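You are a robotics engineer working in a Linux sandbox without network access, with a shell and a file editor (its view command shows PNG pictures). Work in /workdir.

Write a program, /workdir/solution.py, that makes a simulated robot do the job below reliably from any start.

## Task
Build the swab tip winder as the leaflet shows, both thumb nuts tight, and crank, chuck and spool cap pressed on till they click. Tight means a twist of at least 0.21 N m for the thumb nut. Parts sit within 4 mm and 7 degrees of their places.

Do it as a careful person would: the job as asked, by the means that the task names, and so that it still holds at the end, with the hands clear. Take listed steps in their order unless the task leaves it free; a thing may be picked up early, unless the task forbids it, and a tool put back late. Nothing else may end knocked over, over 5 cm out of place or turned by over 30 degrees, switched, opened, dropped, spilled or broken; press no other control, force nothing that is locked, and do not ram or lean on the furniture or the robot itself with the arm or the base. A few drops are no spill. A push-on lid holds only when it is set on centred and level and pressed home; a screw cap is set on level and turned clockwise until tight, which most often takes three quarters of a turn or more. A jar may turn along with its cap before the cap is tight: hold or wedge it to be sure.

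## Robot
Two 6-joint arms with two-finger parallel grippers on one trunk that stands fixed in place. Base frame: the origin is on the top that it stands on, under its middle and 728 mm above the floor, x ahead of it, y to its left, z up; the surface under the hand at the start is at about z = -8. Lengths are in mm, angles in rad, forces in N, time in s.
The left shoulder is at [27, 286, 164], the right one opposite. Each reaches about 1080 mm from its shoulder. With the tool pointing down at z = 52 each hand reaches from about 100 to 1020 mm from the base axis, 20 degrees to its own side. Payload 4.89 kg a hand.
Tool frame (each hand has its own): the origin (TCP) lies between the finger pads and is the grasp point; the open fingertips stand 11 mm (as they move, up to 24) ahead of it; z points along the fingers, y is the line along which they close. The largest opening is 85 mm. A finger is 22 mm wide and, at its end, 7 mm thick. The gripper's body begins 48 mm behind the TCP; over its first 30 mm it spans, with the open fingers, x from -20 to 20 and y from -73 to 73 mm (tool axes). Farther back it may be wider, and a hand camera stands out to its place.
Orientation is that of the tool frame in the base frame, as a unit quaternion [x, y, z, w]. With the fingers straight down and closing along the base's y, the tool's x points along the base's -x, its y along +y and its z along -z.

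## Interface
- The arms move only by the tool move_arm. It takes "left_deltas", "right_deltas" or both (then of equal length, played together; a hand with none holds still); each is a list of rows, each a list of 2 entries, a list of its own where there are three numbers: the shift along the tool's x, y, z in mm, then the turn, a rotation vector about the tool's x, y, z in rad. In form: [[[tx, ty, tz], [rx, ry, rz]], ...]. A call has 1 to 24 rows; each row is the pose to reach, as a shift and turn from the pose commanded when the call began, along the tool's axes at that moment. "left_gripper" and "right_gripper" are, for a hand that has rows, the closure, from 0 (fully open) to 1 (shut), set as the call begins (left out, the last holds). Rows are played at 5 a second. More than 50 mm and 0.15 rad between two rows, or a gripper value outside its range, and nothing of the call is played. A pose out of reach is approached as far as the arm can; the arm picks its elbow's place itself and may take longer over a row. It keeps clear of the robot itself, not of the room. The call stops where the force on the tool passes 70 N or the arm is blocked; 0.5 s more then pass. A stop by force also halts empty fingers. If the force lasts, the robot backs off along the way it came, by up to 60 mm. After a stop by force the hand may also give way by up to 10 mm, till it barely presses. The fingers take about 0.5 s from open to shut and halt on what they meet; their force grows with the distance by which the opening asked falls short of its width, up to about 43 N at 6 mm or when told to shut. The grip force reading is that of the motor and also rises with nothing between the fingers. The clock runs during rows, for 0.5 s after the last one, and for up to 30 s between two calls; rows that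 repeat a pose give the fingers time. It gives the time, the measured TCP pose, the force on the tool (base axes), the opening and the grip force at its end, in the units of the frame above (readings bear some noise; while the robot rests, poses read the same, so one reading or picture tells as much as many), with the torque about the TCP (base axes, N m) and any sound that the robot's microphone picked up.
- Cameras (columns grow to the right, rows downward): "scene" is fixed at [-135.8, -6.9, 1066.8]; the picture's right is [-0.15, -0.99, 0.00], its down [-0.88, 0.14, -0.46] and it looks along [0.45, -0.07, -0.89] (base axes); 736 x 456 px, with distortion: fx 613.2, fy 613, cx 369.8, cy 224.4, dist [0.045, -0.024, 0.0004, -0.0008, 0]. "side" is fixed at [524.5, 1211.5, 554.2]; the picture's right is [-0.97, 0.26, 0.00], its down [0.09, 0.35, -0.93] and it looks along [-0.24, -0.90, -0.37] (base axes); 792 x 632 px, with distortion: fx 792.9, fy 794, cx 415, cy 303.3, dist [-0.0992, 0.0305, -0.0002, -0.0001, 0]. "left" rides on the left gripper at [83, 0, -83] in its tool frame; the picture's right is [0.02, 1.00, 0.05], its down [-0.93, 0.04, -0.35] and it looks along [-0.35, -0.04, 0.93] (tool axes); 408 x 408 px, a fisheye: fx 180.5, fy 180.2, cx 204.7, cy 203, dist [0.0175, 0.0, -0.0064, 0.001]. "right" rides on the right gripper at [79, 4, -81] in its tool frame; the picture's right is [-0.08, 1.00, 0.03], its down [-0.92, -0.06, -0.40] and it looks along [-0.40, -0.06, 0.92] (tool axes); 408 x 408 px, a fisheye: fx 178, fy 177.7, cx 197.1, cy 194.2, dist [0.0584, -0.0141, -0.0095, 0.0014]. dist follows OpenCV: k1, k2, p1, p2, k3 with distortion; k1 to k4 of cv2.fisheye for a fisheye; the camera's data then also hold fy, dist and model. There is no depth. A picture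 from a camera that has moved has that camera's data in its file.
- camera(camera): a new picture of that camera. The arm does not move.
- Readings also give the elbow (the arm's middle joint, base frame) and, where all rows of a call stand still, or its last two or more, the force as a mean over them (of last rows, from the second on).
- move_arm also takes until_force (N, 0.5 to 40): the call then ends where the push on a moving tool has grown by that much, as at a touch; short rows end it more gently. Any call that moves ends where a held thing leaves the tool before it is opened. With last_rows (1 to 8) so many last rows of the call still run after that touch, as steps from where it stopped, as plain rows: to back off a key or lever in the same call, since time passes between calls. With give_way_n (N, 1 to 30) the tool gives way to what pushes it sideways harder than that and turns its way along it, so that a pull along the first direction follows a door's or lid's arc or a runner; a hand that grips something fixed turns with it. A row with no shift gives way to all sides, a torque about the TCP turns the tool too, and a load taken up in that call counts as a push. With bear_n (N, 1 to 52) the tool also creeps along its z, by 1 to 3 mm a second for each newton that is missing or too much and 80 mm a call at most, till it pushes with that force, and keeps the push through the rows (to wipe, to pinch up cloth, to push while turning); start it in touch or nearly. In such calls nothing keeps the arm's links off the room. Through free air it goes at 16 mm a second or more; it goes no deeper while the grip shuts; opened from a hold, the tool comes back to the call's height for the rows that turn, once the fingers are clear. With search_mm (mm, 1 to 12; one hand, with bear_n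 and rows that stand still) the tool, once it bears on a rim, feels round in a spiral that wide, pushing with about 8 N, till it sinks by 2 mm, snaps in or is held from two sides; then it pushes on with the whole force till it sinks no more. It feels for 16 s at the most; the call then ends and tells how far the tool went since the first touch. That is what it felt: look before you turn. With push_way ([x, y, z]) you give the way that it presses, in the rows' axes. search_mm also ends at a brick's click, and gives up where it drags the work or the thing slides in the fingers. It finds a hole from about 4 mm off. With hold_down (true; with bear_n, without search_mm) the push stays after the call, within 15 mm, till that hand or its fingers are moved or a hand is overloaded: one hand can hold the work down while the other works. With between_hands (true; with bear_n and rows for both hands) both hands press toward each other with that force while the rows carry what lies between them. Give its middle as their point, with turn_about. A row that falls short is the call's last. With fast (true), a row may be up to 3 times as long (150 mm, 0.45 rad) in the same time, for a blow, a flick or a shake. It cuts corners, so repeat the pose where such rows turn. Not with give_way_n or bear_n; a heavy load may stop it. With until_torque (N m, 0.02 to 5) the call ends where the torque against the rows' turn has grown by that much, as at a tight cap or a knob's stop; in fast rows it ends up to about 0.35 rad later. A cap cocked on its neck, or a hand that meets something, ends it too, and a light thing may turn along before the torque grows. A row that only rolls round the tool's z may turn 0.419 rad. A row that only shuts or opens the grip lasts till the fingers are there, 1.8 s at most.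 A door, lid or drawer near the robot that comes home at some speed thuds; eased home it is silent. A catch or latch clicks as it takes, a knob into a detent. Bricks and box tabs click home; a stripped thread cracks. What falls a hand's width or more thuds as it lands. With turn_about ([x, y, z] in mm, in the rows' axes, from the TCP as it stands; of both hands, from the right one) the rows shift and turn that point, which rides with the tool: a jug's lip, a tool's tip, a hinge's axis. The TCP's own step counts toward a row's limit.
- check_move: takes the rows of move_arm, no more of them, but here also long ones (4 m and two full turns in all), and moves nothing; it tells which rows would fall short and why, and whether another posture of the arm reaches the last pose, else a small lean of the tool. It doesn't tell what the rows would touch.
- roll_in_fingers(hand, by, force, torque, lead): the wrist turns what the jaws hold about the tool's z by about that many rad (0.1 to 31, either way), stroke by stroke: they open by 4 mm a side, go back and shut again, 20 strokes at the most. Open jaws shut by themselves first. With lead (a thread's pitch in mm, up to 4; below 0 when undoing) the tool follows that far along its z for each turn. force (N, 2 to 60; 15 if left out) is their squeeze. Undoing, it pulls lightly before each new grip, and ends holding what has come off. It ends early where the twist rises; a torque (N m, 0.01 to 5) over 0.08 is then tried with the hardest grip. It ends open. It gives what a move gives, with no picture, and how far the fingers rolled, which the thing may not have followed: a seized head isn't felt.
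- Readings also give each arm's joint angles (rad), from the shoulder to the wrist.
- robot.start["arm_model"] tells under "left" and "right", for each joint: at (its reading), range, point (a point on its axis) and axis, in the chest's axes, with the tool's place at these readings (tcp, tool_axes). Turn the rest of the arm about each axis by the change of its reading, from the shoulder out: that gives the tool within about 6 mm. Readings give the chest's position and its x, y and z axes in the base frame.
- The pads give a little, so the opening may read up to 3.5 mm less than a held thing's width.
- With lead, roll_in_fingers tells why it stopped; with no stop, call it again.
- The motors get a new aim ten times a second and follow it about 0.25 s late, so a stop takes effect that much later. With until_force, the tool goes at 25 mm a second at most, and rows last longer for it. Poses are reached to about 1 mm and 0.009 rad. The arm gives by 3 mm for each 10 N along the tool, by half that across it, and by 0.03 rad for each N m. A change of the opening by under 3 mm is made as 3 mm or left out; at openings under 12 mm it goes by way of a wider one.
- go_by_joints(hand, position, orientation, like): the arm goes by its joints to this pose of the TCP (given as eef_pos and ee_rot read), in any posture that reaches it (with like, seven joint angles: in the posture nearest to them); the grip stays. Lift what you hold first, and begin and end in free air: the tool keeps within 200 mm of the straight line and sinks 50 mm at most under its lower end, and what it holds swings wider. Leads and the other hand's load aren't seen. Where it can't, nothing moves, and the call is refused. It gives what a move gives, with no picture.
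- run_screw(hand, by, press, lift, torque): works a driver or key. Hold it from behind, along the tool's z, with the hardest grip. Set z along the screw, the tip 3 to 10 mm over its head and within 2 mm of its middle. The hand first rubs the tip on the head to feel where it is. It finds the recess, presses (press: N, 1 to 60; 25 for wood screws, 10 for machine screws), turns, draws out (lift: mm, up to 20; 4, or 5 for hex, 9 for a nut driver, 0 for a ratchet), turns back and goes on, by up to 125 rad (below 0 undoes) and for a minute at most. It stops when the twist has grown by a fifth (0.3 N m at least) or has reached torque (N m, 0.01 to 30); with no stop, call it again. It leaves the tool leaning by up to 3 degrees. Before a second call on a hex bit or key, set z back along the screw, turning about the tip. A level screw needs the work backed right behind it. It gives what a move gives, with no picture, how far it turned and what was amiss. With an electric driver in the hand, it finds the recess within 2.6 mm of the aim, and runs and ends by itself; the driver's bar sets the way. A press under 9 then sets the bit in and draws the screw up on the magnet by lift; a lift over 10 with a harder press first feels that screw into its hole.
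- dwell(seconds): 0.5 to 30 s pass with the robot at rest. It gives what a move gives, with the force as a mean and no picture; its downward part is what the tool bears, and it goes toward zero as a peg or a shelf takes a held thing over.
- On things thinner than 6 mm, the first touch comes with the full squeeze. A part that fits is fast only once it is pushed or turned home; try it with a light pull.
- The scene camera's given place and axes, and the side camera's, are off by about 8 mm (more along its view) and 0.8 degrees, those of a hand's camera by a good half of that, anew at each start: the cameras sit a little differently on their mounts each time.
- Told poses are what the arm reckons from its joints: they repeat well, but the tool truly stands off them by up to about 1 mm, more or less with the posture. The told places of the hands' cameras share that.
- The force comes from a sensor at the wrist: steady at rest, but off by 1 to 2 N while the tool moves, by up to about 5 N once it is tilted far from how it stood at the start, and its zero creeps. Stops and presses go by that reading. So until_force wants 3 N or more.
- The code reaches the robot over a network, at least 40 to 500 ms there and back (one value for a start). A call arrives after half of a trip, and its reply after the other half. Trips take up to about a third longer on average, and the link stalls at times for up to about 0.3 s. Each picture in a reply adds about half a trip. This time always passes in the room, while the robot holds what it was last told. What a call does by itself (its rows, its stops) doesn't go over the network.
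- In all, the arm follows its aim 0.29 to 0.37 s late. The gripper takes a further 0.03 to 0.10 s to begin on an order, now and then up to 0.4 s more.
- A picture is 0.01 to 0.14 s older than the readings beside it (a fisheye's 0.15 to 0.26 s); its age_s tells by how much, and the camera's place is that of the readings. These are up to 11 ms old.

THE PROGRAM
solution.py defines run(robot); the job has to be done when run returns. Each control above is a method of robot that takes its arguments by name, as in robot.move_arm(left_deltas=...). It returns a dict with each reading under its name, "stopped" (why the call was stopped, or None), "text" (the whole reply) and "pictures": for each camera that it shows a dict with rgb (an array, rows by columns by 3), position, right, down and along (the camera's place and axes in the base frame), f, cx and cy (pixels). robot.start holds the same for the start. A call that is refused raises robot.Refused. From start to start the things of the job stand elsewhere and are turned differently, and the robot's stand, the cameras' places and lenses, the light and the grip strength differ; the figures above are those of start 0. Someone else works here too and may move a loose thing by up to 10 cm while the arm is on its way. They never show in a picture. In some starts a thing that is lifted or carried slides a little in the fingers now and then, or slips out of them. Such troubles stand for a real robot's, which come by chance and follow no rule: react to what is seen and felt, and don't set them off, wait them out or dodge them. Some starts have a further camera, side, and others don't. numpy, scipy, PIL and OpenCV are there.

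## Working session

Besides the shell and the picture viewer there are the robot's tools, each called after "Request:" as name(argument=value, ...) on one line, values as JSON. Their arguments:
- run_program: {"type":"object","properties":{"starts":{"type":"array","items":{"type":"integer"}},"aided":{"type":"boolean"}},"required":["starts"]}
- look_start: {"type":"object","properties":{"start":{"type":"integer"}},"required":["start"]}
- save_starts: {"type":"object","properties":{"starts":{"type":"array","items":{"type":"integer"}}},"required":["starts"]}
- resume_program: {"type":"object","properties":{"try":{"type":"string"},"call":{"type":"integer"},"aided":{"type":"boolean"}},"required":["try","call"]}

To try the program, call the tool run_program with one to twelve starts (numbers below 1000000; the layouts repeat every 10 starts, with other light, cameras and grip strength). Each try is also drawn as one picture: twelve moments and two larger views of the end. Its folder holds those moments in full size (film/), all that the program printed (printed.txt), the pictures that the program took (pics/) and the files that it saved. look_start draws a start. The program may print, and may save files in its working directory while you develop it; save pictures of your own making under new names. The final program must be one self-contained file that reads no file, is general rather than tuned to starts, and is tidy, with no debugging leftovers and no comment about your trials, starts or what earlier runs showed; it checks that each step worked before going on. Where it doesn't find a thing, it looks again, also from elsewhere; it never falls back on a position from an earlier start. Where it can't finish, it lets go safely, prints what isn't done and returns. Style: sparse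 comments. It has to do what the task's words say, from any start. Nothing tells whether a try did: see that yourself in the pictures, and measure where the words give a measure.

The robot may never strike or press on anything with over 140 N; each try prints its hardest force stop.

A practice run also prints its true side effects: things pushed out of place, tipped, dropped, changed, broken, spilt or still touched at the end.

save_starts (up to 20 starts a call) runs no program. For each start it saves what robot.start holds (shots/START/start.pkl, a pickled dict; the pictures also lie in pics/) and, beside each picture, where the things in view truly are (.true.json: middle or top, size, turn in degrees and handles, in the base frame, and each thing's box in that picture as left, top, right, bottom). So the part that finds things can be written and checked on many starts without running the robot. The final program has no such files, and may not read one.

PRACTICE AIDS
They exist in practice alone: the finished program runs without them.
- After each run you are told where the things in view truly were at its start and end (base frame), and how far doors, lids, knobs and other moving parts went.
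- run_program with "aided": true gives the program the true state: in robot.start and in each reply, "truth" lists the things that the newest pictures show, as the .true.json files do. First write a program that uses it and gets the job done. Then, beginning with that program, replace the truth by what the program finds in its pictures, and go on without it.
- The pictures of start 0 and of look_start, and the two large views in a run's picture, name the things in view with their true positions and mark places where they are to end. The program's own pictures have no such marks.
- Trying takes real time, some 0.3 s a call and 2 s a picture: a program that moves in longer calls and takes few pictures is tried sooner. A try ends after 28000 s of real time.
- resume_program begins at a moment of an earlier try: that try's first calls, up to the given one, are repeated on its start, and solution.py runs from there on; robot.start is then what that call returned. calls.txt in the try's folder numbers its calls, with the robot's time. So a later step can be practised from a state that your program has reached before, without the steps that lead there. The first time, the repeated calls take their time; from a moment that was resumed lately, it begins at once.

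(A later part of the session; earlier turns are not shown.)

Request:
look_start(start=8)

```text
time_s: 0.0
left_eef_pos: [558.5, 52.2, 355.3]
left_ee_rot: [-0.001, 1.0, 0.0, 0.0]
left_force: [0.0, 0.0, 0.0]
left_moment: [0.0, 0.0, 0.0]
left_grip_width: 85.1
left_gripper_force: 0.0
left_joint angles: [0.419, 0.271, 0.0, 1.239, 1.51, 1.573, 0.419]
left_elbow: [161.2, 367.0, 574.2]
right_eef_pos: [391.1, -402.4, 303.2]
right_ee_rot: [0.0, 1.0, 0.0, 0.0]
right_force: [0.0, 0.0, 0.0]
right_moment: [0.0, 0.0, 0.0]
right_grip_width: 85.1
right_gripper_force: 0.0
right_joint angles: [-0.363, -0.461, 0.0, 2.03, 1.569, 1.571, -0.363]
right_elbow: [-113.9, -346.1, 544.9]
chest position: [-0.2, -0.1, 163.9]
chest axes: [[1.0, 0.0, 0.0], [0.0, 1.0, 0.0], [0.0, 0.0, 1.0]]
pictures: runs/002_start8/pics/000_scene.png, runs/002_start8/pics/000_right.png, runs/002_start8/pics/000_left.png, runs/002_start8/pics/000_side.png
```

View /workdir/runs/002_start8/pics/000_side.png

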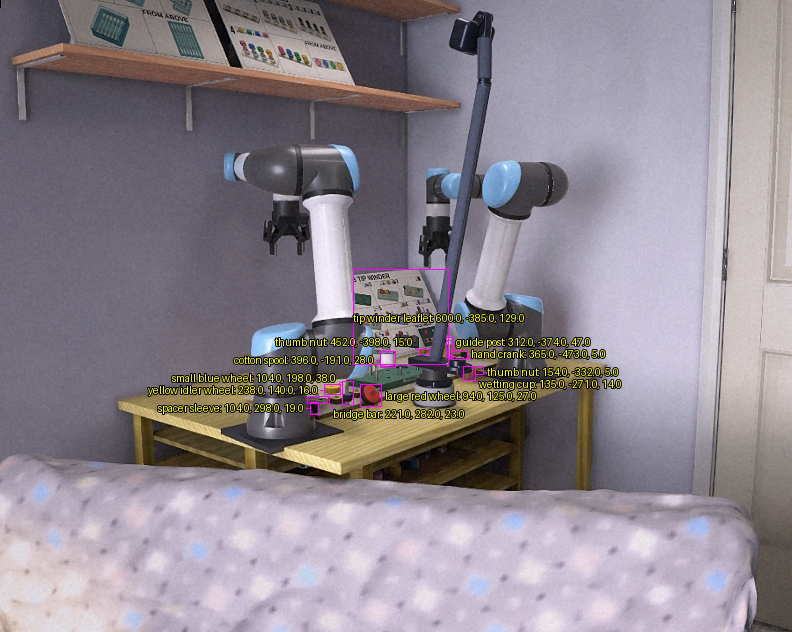

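View /workdir/shots/8/pics/000_right.png

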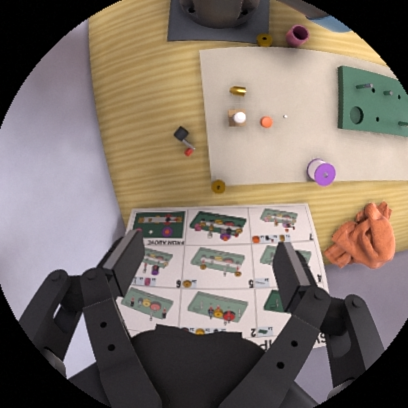

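```bash
mkdir -p /workdir/dev; cd /workdir; cat > dev/lib0.py <<'E'
import numpy as np, cv2, pickle, time, os
from scipy.spatial.transform import Rotation as Rot
def rv(v): return Rot.from_rotvec(np.asarray(v,float)).as_matrix()
DOWN=np.diag([-1.,1,-1])
def down(yaw=0,pitch=0): return rv([0,0,yaw])@rv([0,-pitch,0])@DOWN
class Bot:
    def __init__(s,robot):
        s.r=robot; s.last=dict(robot.start); s.shots=[]
    def pose(s,h): return np.array(s.last[h+'_eef_pos'],float),Rot.from_quat(s.last[h+'_ee_rot']).as_matrix()
    def call(s,name,**k):
        o=getattr(s.r,name)(**k); s.last.update(o); return o
    def go(s,h,p,R=None,grip=None,step=45,hold=0,**k):
        while True:
            p0,R0=s.pose(h)
            if R is None: R=R0
            d=R0.T@(np.array(p,float)-p0); w=Rot.from_matrix(R0.T@R).as_rotvec()
            n=int(max(1,np.ceil(np.linalg.norm(d)/step),np.ceil(np.linalg.norm(w)/.14)))
            rows=[[list(map(float,d*i/n)),list(map(float,w*i/n))] for i in range(1,n+1)]
            rows+=rows[-1:]*hold
            a={h+'_deltas':rows[:24]}
            if grip is not None: a[h+'_gripper']=grip
            o=s.call('move_arm',**a,**k)
            if o['stopped']: print('STOP',o['stopped']); return o
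            if n<=24: return o
    def shot(s,h,tag=''):
        o=s.call('camera',camera=h); p=dict(o['pictures'][h]); p['hand']=h; p['tag']=tag
        if h in('left','right'): p['tcp'],p['R']=s.pose(h); p['q']=s.last[h+'_joint angles']
        p['truth']=o.get('truth')
        s.shots.append(p); return p
    def dump(s): pickle.dump(s.shots,open('shots.pkl','wb'))
E
cat > dev/e1.py <<'E'
def run(robot):
    b=Bot(robot)
    print(os.getcwd())
    print(robot.start.keys())
    print(robot.start['truth'])
    t=time.time()
    o=b.go('left',[300,100,330]); print(o['text'],list(o['pictures']),o.keys(),time.time()-t)
    b.go('right',[380,-400,500])
    c=np.array([657,-334,123.]); yaw=np.radians(16)
    f=np.array([np.cos(yaw),np.sin(yaw),0]); l=np.array([-f[1],f[0],0])
    b.go('left',[350,200,330])
    b.go('right',[420,-380,330],down(yaw,0.6))
    for u in (130,0,-130):
      for v in (1,0):
        p=c+l*u+f*(-25-40-(1-v)*45)+[0,0,85-(1-v)*85]
        o=b.go('right',p,down(yaw,0.6),hold=2)
        t=time.time(); b.shot('right'); print(time.time()-t)
      b.go('right',p-f*30+[0,0,80])
    print(b.last['text'])
    b.shot('scene')
    b.dump()
E
cat dev/lib0.py dev/e1.py > solution.py
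```

```text
(no output)
```

Request:
run_program(starts=[2], aided=true)

```text
start 2: the program ran to its end; ended at 26 s after 20 calls; force stops 0; side effects: none; picture: runs/003_start2/film.png
truly, at the start (base frame, mm): large red wheel middle [113.0, 85.0, 19.0], turned 133.0 degrees; yellow idler wheel middle [299.0, 144.0, 9.0], turned -27.0 degrees; small blue wheel middle [188.0, 205.0, 30.0], turned 20.0 degrees; spacer sleeve middle [212.0, 331.0, 1.0], turned 170.0 degrees; spacer sleeve middle [101.0, 227.0, 12.0], turned 19.0 degrees; bridge bar middle [226.0, 269.0, 16.0], turned -165.0 degrees; cotton spool middle [445.0, -192.0, 21.0], turned 99.0 degrees; guide post middle [377.0, -342.0, 38.0], turned -76.0 degrees; wetting cup middle [229.0, -240.0, 18.0], turned -108.0 degrees; thumb nut middle [313.0, -311.0, 8.0], turned 125.0 degrees; thumb nut middle [456.0, -293.0, 8.0], turned 170.0 degrees; hand crank middle [293.0, -200.0, 10.0], turned 25.0 degrees; brass chuck middle [209.0, -339.0, -1.0], turned -47.0 degrees; orange spool cap middle [273.0, -399.0, 9.0], turned 75.0 degrees; small orange t-shirt middle [587.0, 59.0, 22.0], its own corners (two of the hem, then the upper outer ends) [[511.0, 33.0, -8.0], [579.0, 60.0, -8.0], [658.0, -26.0, -9.0], [515.0, 119.0, -9.0]], the middle of its top edge [674.0, 56.0, -5.0], 21% lying open; tip winder leaflet middle [657.0, -334.0, 123.0], turned -74.0 degrees
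truly, at the end (base frame, mm): large red wheel middle [113.0, 85.0, 19.0], turned 133.0 degrees; yellow idler wheel middle [299.0, 144.0, 9.0], turned -27.0 degrees; small blue wheel middle [188.0, 205.0, 30.0], turned 20.0 degrees; spacer sleeve middle [212.0, 331.0, 1.0], turned 170.0 degrees; spacer sleeve middle [101.0, 227.0, 12.0], turned 19.0 degrees; bridge bar middle [226.0, 269.0, 16.0], turned -165.0 degrees; cotton spool middle [445.0, -192.0, 21.0], turned 99.0 degrees; guide post middle [377.0, -342.0, 38.0], turned -76.0 degrees; wetting cup middle [229.0, -240.0, 18.0], turned -108.0 degrees; thumb nut middle [313.0, -311.0, 8.0], turned 125.0 degrees; thumb nut middle [456.0, -293.0, 8.0], turned 170.0 degrees; hand crank middle [293.0, -200.0, 10.0], turned 25.0 degrees; brass chuck middle [209.0, -339.0, -1.0], turned -47.0 degrees; orange spool cap middle [273.0, -399.0, 9.0], turned 75.0 degrees; tip winder leaflet middle [657.0, -334.0, 123.0], turned -74.0 degrees; winder base middle [260.0, -50.0, 37.0], turned -76.0 degrees
corners': [[661.0, -45.0, -1.0], [693.0, 39.0, -8.0], [494.0, 137.0, -6.0], [477.0, 82.0, -6.0]], 'top_z': 102.0, 'own_corners': [[511.0, 33.0, -8.0], [579.0, 60.0, -8.0], [658.0, -26.0, -9.0], [515.0, 119.0, -9.0]], 'lies_open': 0.21, 'neck': [674.0, 56.0, -5.0]}, {'name': 'tip winder leaflet', 'centre': [657.0, -334.0, 123.0], 'size': [420.0, 193.0, 265.0], 'yaw': -74.0, 'tilt': 0, 'foot_top_z': [-10.0, 256.0]}]
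time_s: 2.1
left_eef_pos: [299.4, 100.1, 329.8]
left_ee_rot: [0.0, 1.0, 0.0, 0.001]
left_force: [0.4, 0.1, 0.2]
left_moment: [0.01, 0.07, -0.01]
left_grip_width: 85.1
left_gripper_force: 0.1
left_joint angles: [0.588, -0.276, 0.0, 1.85, 1.574, 1.573, 0.586]
left_elbow: [-40.1, 478.1, 572.9]
right_eef_pos: [482.5, -388.4, 330.7]
right_ee_rot: [0.001, 1.0, 0.0, 0.0]
right_force: [0.0, 0.3, 0.1]
right_moment: [-0.04, 0.0, 0.01]
right_grip_width: 85.1
right_gripper_force: 0.1
right_joint angles: [-0.248, -0.215, 0.0, 1.801, 1.588, 1.571, -0.246]
right_elbow: [-26.0, -391.0, 578.9]
left joints allow a turn about the tool's z of: [3.491, -2.443]
chest position: [-0.1, -0.1, 164.0]
chest axes: [[1.0, 0.0001, 0.0], [-0.0001, 1.0, 0.0], [0.0, 0.0, 1.0]] [] dict_keys(['stopped', 'text', 'time_s', 'left_eef_pos', 'left_ee_rot', 'left_force', 'left_moment', 'left_grip_width', 'left_gripper_force', 'left_joint angles', 'left_elbow', 'right_eef_pos', 'right_ee_rot', 'right_force', 'right_moment', 'right_grip_width', 'right_gripper_force', 'right_joint angles', 'right_elbow', "left joints allow a turn about the tool's z of", 'chest position', 'chest axes', 'truth', 'pictures']) 1.0696961879730225
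0.5021231174468994
0.5998504161834717
0.46402621269226074
0.5724375247955322
0.4809720516204834
0.564831018447876
time_s: 25.1
left_eef_pos: [349.7, 200.3, 330.1]
left_ee_rot: [0.0, 1.0, 0.001, 0.0]
left_force: [0.0, -0.1, 0.1]
left_moment: [0.01, -0.01, -0.01]
left_grip_width: 85.1
left_gripper_force: 0.0
left_joint angles: [0.272, -0.37, 0.0, 1.911, 1.541, 1.573, 0.271]
left_elbow: [-90.1, 454.8, 560.1]
right_eef_pos: [558.1, -497.1, 202.8]
right_ee_rot: [-0.134, 0.947, 0.04, 0.289]
right_force: [-0.9, -0.5, -0.7]
right_moment: [0.05, -0.13, -0.01]
right_grip_width: 85.1
right_gripper_force: 0.0
right_joint angles: [-0.656, -0.134, 0.0, 2.297, 2.545, 1.103, -0.846]
right_elbow: [19.1, -380.1, 585.1]
right joints allow a turn about the tool's z of: [3.84, -2.094]
chest position: [0.0, -0.1, 164.0]
chest axes: [[1.0, -0.0001, 0.0], [0.0001, 1.0, 0.0], [0.0, 0.0, 1.0]]
```

```bash
cd /workdir; ls -R runs/003_start2 | head -60; head -c 3500 runs/003_start2/printed.txt; head -c 900 runs/003_start2/calls.txt; python3 -c "
import pickle,cv2,numpy as np
S=pickle.load(open('runs/003_start2/shots.pkl','rb'))
ims=[cv2.resize(s['rgb'][::-1,::-1,::-1],None,fx=1.6,fy=1.6,interpolation=cv2.INTER_CUBIC) for s in S[:6]]
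cv2.imwrite('tmp/a.png',np.vstack([np.hstack(ims[0::2]),np.hstack(ims[1::2])]))
"
```

```text
runs/003_start2:
calls.txt
film
film.png
pics
printed.txt
shots.pkl
solution.py

runs/003_start2/film:
00_0s.png
01_6s.png
02_6s.png
03_12s.png
04_12s.png
05_18s.png
06_18s.png
07_23s.png
08_23s.png
09_25s.png
10_25s.png
11_26s.png

runs/003_start2/pics:
000_left.json
000_left.png
000_right.json
000_right.png
000_scene.json
000_scene.png
000_side.json
000_side.png
007_right.json
007_right.png
010_right.json
010_right.png
013_right.json
013_right.png
016_right.json
016_right.png
019_right.json
019_right.png
022_right.json
022_right.png
024_scene.json
024_scene.png
/workdir/runs/003_start2
dict_keys(['stopped', 'text', 'time_s', 'left_eef_pos', 'left_ee_rot', 'left_force', 'left_moment', 'left_grip_width', 'left_gripper_force', 'left_joint angles', 'left_elbow', 'right_eef_pos', 'right_ee_rot', 'right_force', 'right_moment', 'right_grip_width', 'right_gripper_force', 'right_joint angles', 'right_elbow', 'chest position', 'chest axes', 'truth', 'pictures', 'arm_model'])
[{'name': 'large red wheel', 'centre': [113.0, 85.0, 19.0], 'size': [52.0, 52.0, 57.0], 'yaw': 133.0, 'tilt': 0, 'foot_top_z': [-10.0, 47.0]}, {'name': 'yellow idler wheel', 'centre': [299.0, 144.0, 9.0], 'size': [40.0, 40.0, 15.0], 'yaw': -27.0, 'tilt': 0, 'foot_top_z': [2.0, 16.0]}, {'name': 'small blue wheel', 'centre': [188.0, 205.0, 30.0], 'size': [24.0, 24.0, 57.0], 'yaw': 20.0, 'tilt': 0, 'foot_top_z': [2.0, 58.0]}, {'name': 'spacer sleeve', 'centre': [212.0, 331.0, 1.0], 'size': [17.0, 16.0, 20.0], 'yaw': 170.0, 'tilt': 0, 'foot_top_z': [-10.0, 11.0]}, {'name': 'spacer sleeve', 'centre': [101.0, 227.0, 12.0], 'size': [17.0, 16.0, 20.0], 'yaw': 19.0, 'tilt': 0, 'foot_top_z': [2.0, 22.0]}, {'name': 'bridge bar',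 'centre': [226.0, 269.0, 16.0], 'size': [194.0, 26.0, 6.0], 'yaw': -165.0, 'tilt': 0, 'foot_top_z': [13.0, 18.0]}, {'name': 'cotton spool', 'centre': [445.0, -192.0, 21.0], 'size': [45.0, 42.0, 39.0], 'yaw': 99.0, 'tilt': 0, 'foot_top_z': [2.0, 41.0]}, {'name': 'guide post', 'centre': [377.0, -342.0, 38.0], 'size': [17.0, 17.0, 68.0], 'yaw': -76.0, 'tilt': 0, 'foot_top_z': [4.0, 72.0]}, {'name': 'wetting cup', 'centre': [229.0, -240.0, 18.0], 'size': [34.0, 34.0, 34.0], 'yaw': -108.0, 'tilt': 0, 'foot_top_z': [2.0, 35.0]}, {'name': 'thumb nut', 'centre': [313.0, -311.0, 8.0], 'size': [28.0, 27.0, 13.0], 'yaw': 125.0, 'tilt': 0, 'foot_top_z': [2.0, 15.0]}, {'name': 'thumb nut', 'centre': [456.0, -293.0, 8.0], 'size': [28.0, 27.0, 13.0], 'yaw': 170.0, 'tilt': 0, 'foot_top_z': [2.0, 15.0]}, {'name': 'hand crank', 'centre': [293.0, -200.0, 10.0], 'size': [51.0, 22.0, 36.0], 'yaw': 25.0, 'tilt': 91, 'foot_top_z': [-5.0, 25.0]}, {'name': 'brass chuck', 'centre': [209.0, -339.0, -1.0], 'size': [17.0, 17.0, 26.0], 'yaw': -47.0, 'tilt': 90, 'foot_top_z': [-10.0, 7.0]}, {'name': 'orange spool cap', 'centre': [273.0, -399.0, 9.0], 'size': [20.0, 20.0, 14.0], 'yaw': 75.0, 'tilt': 0, 'foot_top_z': [2.0, 16.0]}, {'name': 'small orange t-shirt', 'centre': [587.0, 59.0, 22.0], 'corners': [[661.0, -45.0, -1.0], [693.0, 39.0, -8.0], [494.0, 137.0, -6.0], [477.0, 82.0, -6.0]], 'top_z': 102.0, 'own_corners': [[511.0, 33.0, -8.0], [579.0, 60.0, -8.0], [658.0, -26.0, -9.0], [515.0, 119.0, -9.0]], 'lies_open': 0.21, 'neck': [674.0, 56.0, -5.0]}, {'name': 'tip winder leaflet', 'centre': [657.0, -334.0, 123.0], 'size': [420.0, 193.0, 265.0], 'yaw': -74.0, 'tilt': 0, 'foot_top_z': [-10.0, 256.0]}]
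time_s: 2.1
left_eef_pos: [299.4, 100.1, 329.8]
left_ee_rot: [0.0, 1.0, 0.0, 0.001]
left_force: [0.4, 0.1, 0.2]
left_moment: [0.01, 0.07, -0.01]
left_grip_width: 85.1
left_gripper_force: 0.1
left_joint angles: [0.588, -0.276, 0.0, 1.85, 1.574, 1.573, 0.586]
left_elbow: [-40.1, 478.1, 572.9]
right_eef_pos: [482.5, -388.4, 330.7]
right_ee_rot: [0.001, 1.0, 0.0, 0.0]
right_force: [0.0, 0.3, 0.1]
right_moment: [-0.04, 0.0, 0.01]
right_grip_width: 85.1
right_gripper_force: 0.1
right_joint angles: [-0.248, -0.215, 0.0, 1.801, 1.588, 1.571, -0.246]
right_elbow: [-26.0, -391.0, 578.9]
left joints allow a turn about the tool's z of: [3.491, -2.443]
chest posit1 2.1 s move_arm
2 3.9 s move_arm
3 5.6 s move_arm
4 7.4 s move_arm
5 9.8 s move_arm
6 10.0 s camera
7 11.9 s move_arm
8 12.1 s camera
9 13.5 s move_arm
10 15.6 s move_arm
11 15.8 s camera
12 17.7 s move_arm
13 17.9 s camera
14 19.2 s move_arm
15 21.3 s move_arm
16 21.5 s camera
17 23.4 s move_arm
18 23.6 s camera
19 25.1 s move_arm
20 25.3 s camera
```

View /workdir/tmp/a.png

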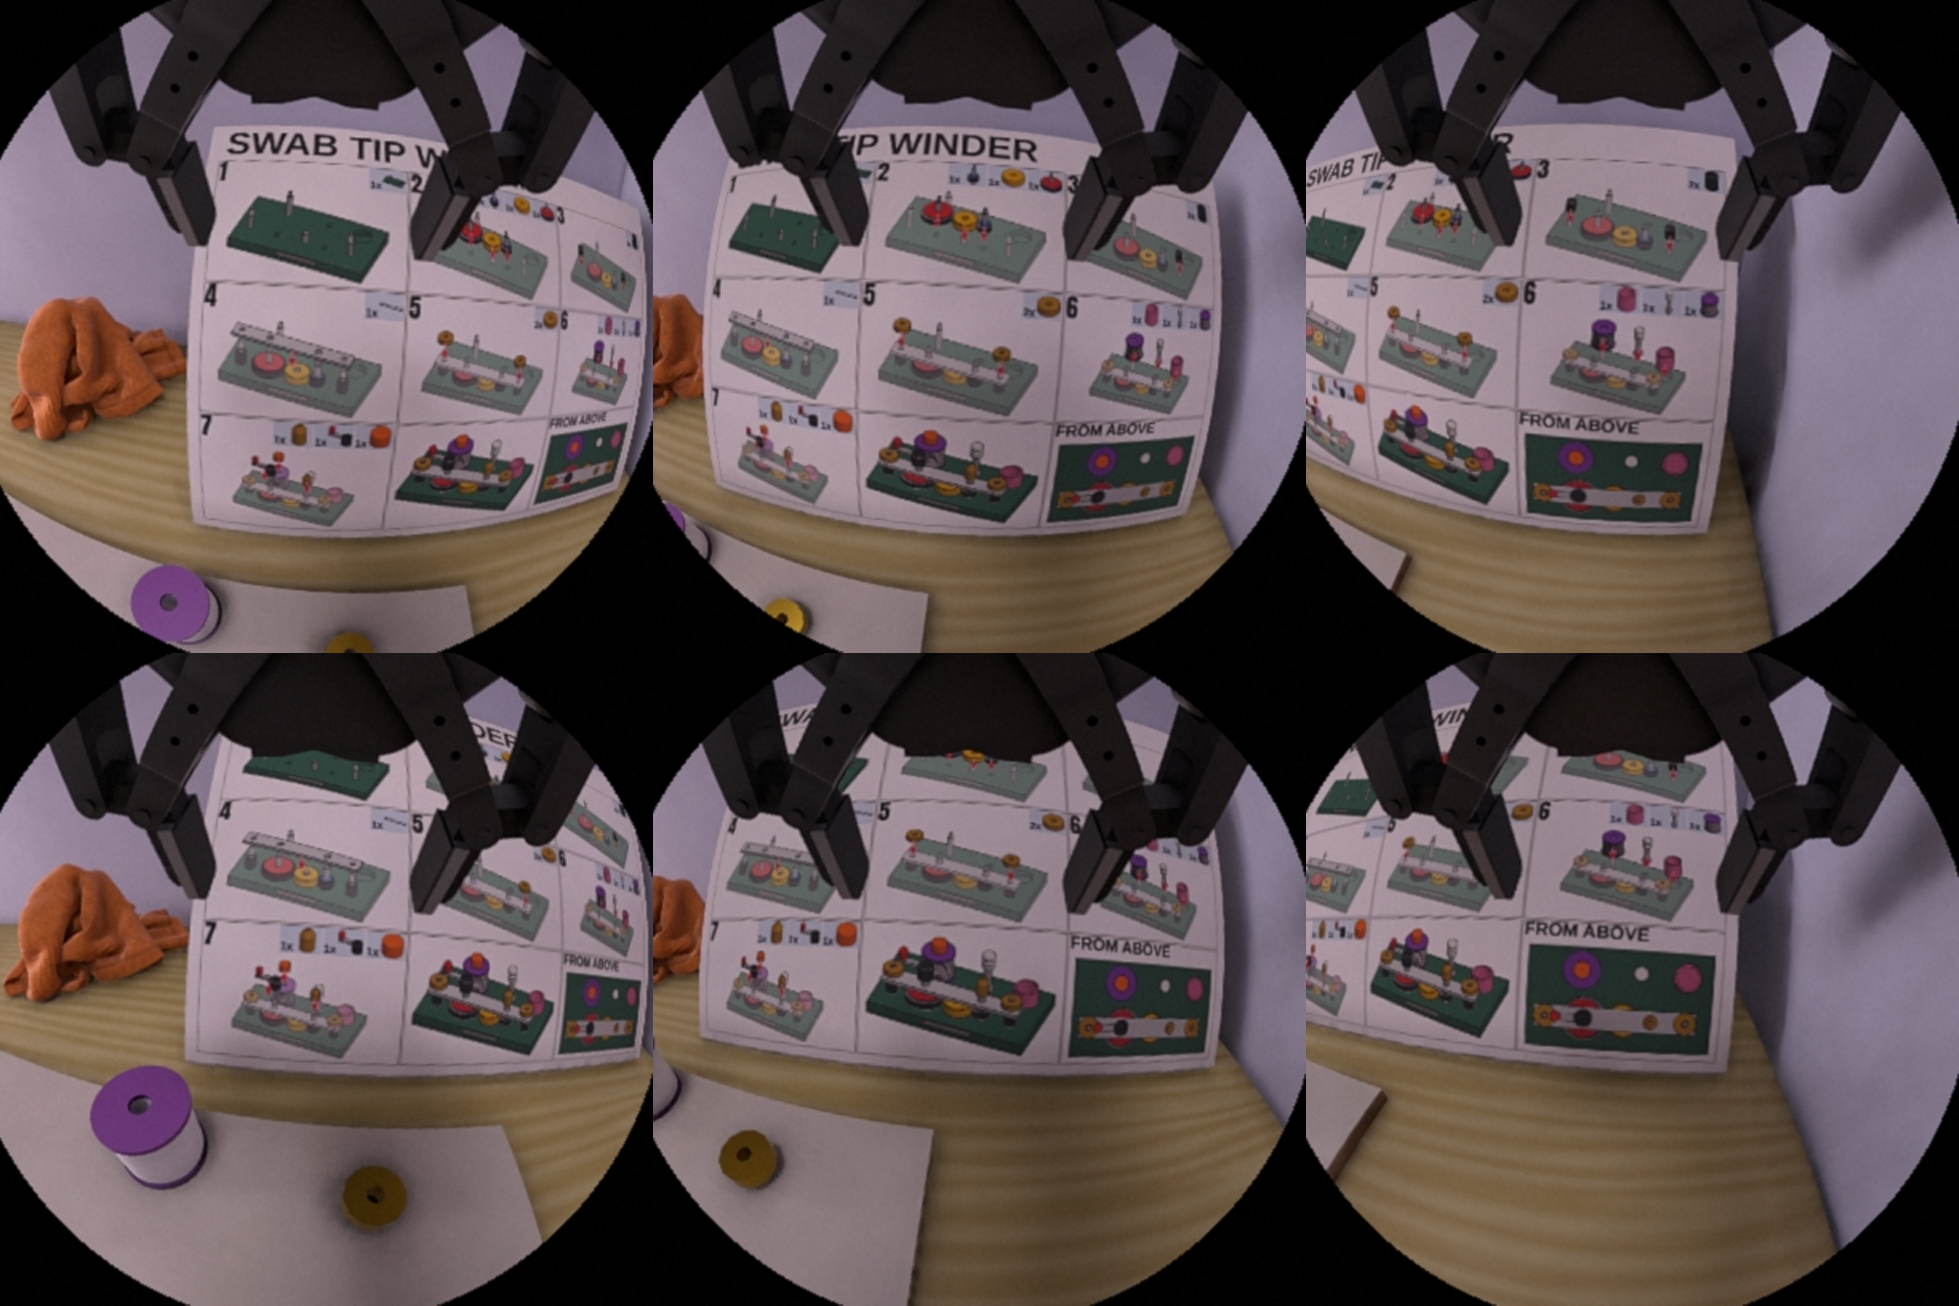

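```bash
cd /workdir; cat > dev/e2.py <<'E'
def run(robot):
    b=Bot(robot)
    T={}
    for t in robot.start['truth']: T.setdefault(t['name'],[]).append(np.array(t['centre']))
    cam={}
    for h in('left','right'):
        p,R=b.pose(h); cam[h]=R.T@(robot.start['pictures'][h]['position']-p)
    def look(h,tg,dist,yaw,el,pitch,tag,up=True):
        R=down(yaw,pitch)
        c=np.array(tg)+dist*np.array([-np.cos(yaw)*np.cos(el),-np.sin(yaw)*np.cos(el),np.sin(el)])
        p=c-R@cam[h]
        if up:
            p0,R0=b.pose(h)
            if p0[2]<150: b.go(h,[p0[0],p0[1],160])
            b.go(h,[p[0],p[1],max(160,p[2])],R)
        b.go(h,p,R,hold=2); b.shot(h,tag)
    b.go('left',[400,420,330])
    b.go('right',[400,-300,330])
    Y=np.radians(14); f=np.array([np.cos(Y),np.sin(Y),0]); l=np.array([-f[1],f[0],0]); B=np.array([260,-50,20.])
    c=np.array([657,-334,123.]); yaw=np.radians(16)
    for yw in (Y,Y+.8,Y+1.6,Y-.6):
        look('right',B,170,yw,1.3,0,'base')
    for u in (-70,0,70):
        look('right',B+l*u,100,Y+.3,1.2,.6,'base')
        look('right',B+l*u,120,Y+.9,.8,.7,'base')
    for n,yws in (('hand crank',(0.6,1.5,2.2)),('cotton spool',(0.3,)),('guide post',(0,1.2)),('thumb nut',(0.3,)),('wetting cup',(0.5,)),('orange spool cap',(0,))):
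        for yw in yws:
            look('right',T[n][0],85 if n!='guide post' else 100,yw,1.1 if n!='guide post' else .6,.7,n)
    b.go('right',[330,-400,300]); b.go('right',[330,-520,380],down(0,0))
    b.go('left',[400,200,250])
    for n,yws in (('large red wheel',(-1.2,-2)),('small blue wheel',(-.9,-1.7)),('yellow idler wheel',(-.5,)),('bridge bar',(-.5,)),('spacer sleeve',(-.2,))):
        for yw in yws:
            look('left',T[n][0],90 if n!='bridge bar' else 130,yw,.9 if n not in('bridge bar','spacer sleeve') else 1.4,.7 if n not in('bridge bar','spacer sleeve') else .2,n)
    for yw in (-1.2,-2.0,-2.8): look('left',T['brass chuck'][0],90,yw,1.2,.5,'chuck')
    b.dump()
E
cat dev/lib0.py dev/e2.py > solution.py
cat > dev/mont.py <<'E'
import pickle,cv2,numpy as np,sys
def mont(ims,cols,path='/workdir/tmp/a.png'):
    h=max(i.shape[0] for i in ims); w=max(i.shape[1] for i in ims)
    rows=(len(ims)+cols-1)//cols
    o=np.zeros((rows*h,cols*w,3),np.uint8)
    for k,i in enumerate(ims):
        if i.ndim==2: i=np.dstack([i]*3)
        o[k//cols*h:k//cols*h+i.shape[0],k%cols*w:k%cols*w+i.shape[1]]=i
    cv2.imwrite(path,o[...,::-1])
if __name__=='__main__':
    S=pickle.load(open(sys.argv[1],'rb')); sel=eval(sys.argv[2]); z=float(sys.argv[3]); cols=int(sys.argv[4])
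    ims=[]
    for k in sel:
        i=cv2.resize(S[k]['rgb'][::-1,::-1],None,fx=z,fy=z,interpolation=cv2.INTER_CUBIC if z>1 else cv2.INTER_AREA).copy()
        cv2.putText(i,f"{k} {S[k].get('tag','')}",(2,14),0,.5,(255,255,0)); ims.append(i)
    mont(ims,cols)
E
```

```text
(no output)
```

Request:
run_program(starts=[2], aided=true)

```text
start 2: the program ran to its end; ended at 136 s after 111 calls; force stops 0; side effects: none; picture: runs/004_start2/film.png
truly, at the start (base frame, mm): large red wheel middle [113.0, 85.0, 19.0], turned 133.0 degrees; yellow idler wheel middle [299.0, 144.0, 9.0], turned -27.0 degrees; small blue wheel middle [188.0, 205.0, 30.0], turned 20.0 degrees; spacer sleeve middle [212.0, 331.0, 1.0], turned 170.0 degrees; spacer sleeve middle [101.0, 227.0, 12.0], turned 19.0 degrees; bridge bar middle [226.0, 269.0, 16.0], turned -165.0 degrees; cotton spool middle [445.0, -192.0, 21.0], turned 99.0 degrees; guide post middle [377.0, -342.0, 38.0], turned -76.0 degrees; wetting cup middle [229.0, -240.0, 18.0], turned -108.0 degrees; thumb nut middle [313.0, -311.0, 8.0], turned 125.0 degrees; thumb nut middle [456.0, -293.0, 8.0], turned 170.0 degrees; hand crank middle [293.0, -200.0, 10.0], turned 25.0 degrees; brass chuck middle [209.0, -339.0, -1.0], turned -47.0 degrees; orange spool cap middle [273.0, -399.0, 9.0], turned 75.0 degrees; small orange t-shirt middle [587.0, 59.0, 22.0], its own corners (two of the hem, then the upper outer ends) [[511.0, 33.0, -8.0], [579.0, 60.0, -8.0], [658.0, -26.0, -9.0], [515.0, 119.0, -9.0]], the middle of its top edge [674.0, 56.0, -5.0], 21% lying open; tip winder leaflet middle [657.0, -334.0, 123.0], turned -74.0 degrees
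truly, at the end (base frame, mm): large red wheel middle [113.0, 85.0, 19.0], turned 133.0 degrees; yellow idler wheel middle [299.0, 144.0, 9.0], turned -27.0 degrees; small blue wheel middle [188.0, 205.0, 30.0], turned 20.0 degrees; spacer sleeve middle [212.0, 331.0, 1.0], turned 170.0 degrees; spacer sleeve middle [101.0, 227.0, 12.0], turned 19.0 degrees; bridge bar middle [226.0, 269.0, 16.0], turned -165.0 degrees; cotton spool middle [445.0, -192.0, 21.0], turned 99.0 degrees; guide post middle [377.0, -342.0, 38.0], turned -76.0 degrees; wetting cup middle [229.0, -240.0, 18.0], turned -108.0 degrees; thumb nut middle [313.0, -311.0, 8.0], turned 125.0 degrees; thumb nut middle [456.0, -293.0, 8.0], turned 170.0 degrees; hand crank middle [293.0, -200.0, 10.0], turned 25.0 degrees; brass chuck middle [209.0, -339.0, -1.0], turned -47.0 degrees; orange spool cap middle [273.0, -399.0, 9.0], turned 75.0 degrees; winder base middle [260.0, -50.0, 37.0], turned -76.0 degrees; cream assembly board middle [302.0, -44.0, 3.0], turned -76.0 degrees
```

```bash
cd /workdir; python3 dev/mont.py runs/004_start2/shots.pkl "[0,4,5,7,8,9]" 1.6 3; cp tmp/a.png tmp/b.png
cat > dev/crop.py <<'E'
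import pickle,cv2,numpy as np,sys
from mont import mont
def proj(s,P):
    P=np.atleast_2d(P)-s['position']; x,y,z=P@s['right'],P@s['down'],P@s['along']
    r=np.hypot(x,y)+1e-9; t=np.arctan2(r,z); k=s['dist']; td=t*(1+k[0]*t**2+k[1]*t**4+k[2]*t**6+k[3]*t**8)
    return np.stack([s['f']*td*x/r+s['cx'],s['fy']*td*y/r+s['cy']],-1)
def crop(s,c,half,n=400):
    a=np.array(c)-s['position']; a/=np.linalg.norm(a); r=np.cross(a,[0,0,1.]); r/=np.linalg.norm(r); d=np.cross(a,r)
    u,v=np.meshgrid(np.linspace(-half,half,n),np.linspace(-half,half,n))
    m=proj(s,np.array(c)+u.reshape(-1,1)*r+v.reshape(-1,1)*d).reshape(n,n,2).astype(np.float32)
    i=cv2.remap(s['rgb'],m,None,cv2.INTER_CUBIC)
    return (255*(i/255)**.7).astype(np.uint8)
if __name__=='__main__':
    S=pickle.load(open(sys.argv[1],'rb')); ims=[]
    for k,s in enumerate(S):
        ts=[t for t in s['truth'] if s['tag'] in t['name'] and s['tag']!='base']
        if not ts: continue
        t=min(ts,key=lambda t:np.linalg.norm(t['centre']-s['position']))
        i=crop(s,t['centre'],max(t['size'])*.6+8); cv2.putText(i,f"{k} {s['tag']}",(2,14),0,.5,(255,255,0)); ims.append(i)
    mont(ims,5)
E
python3 dev/crop.py runs/004_start2/shots.pkl; python3 -c "
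import pickle
S=pickle.load(open('runs/004_start2/shots.pkl','rb'))
print({str(t) for s in S for t in s['truth'] if 'base' in t['name'] or 'board' in t['name']}); print({t['name'] for s in S for t in s['truth']})"
```

```text
{"{'name': 'cream assembly board', 'centre': [302.0, -44.0, 3.0], 'size': [726.0, 261.0, 24.0], 'yaw': -76.0, 'tilt': 0, 'foot_top_z': [-10.0, 15.0]}", "{'name': 'winder base', 'centre': [260.0, -50.0, 37.0], 'size': [223.0, 121.0, 71.0], 'yaw': -76.0, 'tilt': 0, 'foot_top_z': [2.0, 72.0]}"}
{'hand crank', 'brass chuck', 'winder base', 'thumb nut', 'bridge bar', 'cream assembly board', 'spacer sleeve', 'cotton spool', 'orange spool cap', 'small orange t-shirt', 'guide post', 'small blue wheel', 'large red wheel', 'wetting cup', 'yellow idler wheel', 'tip winder leaflet'}
```

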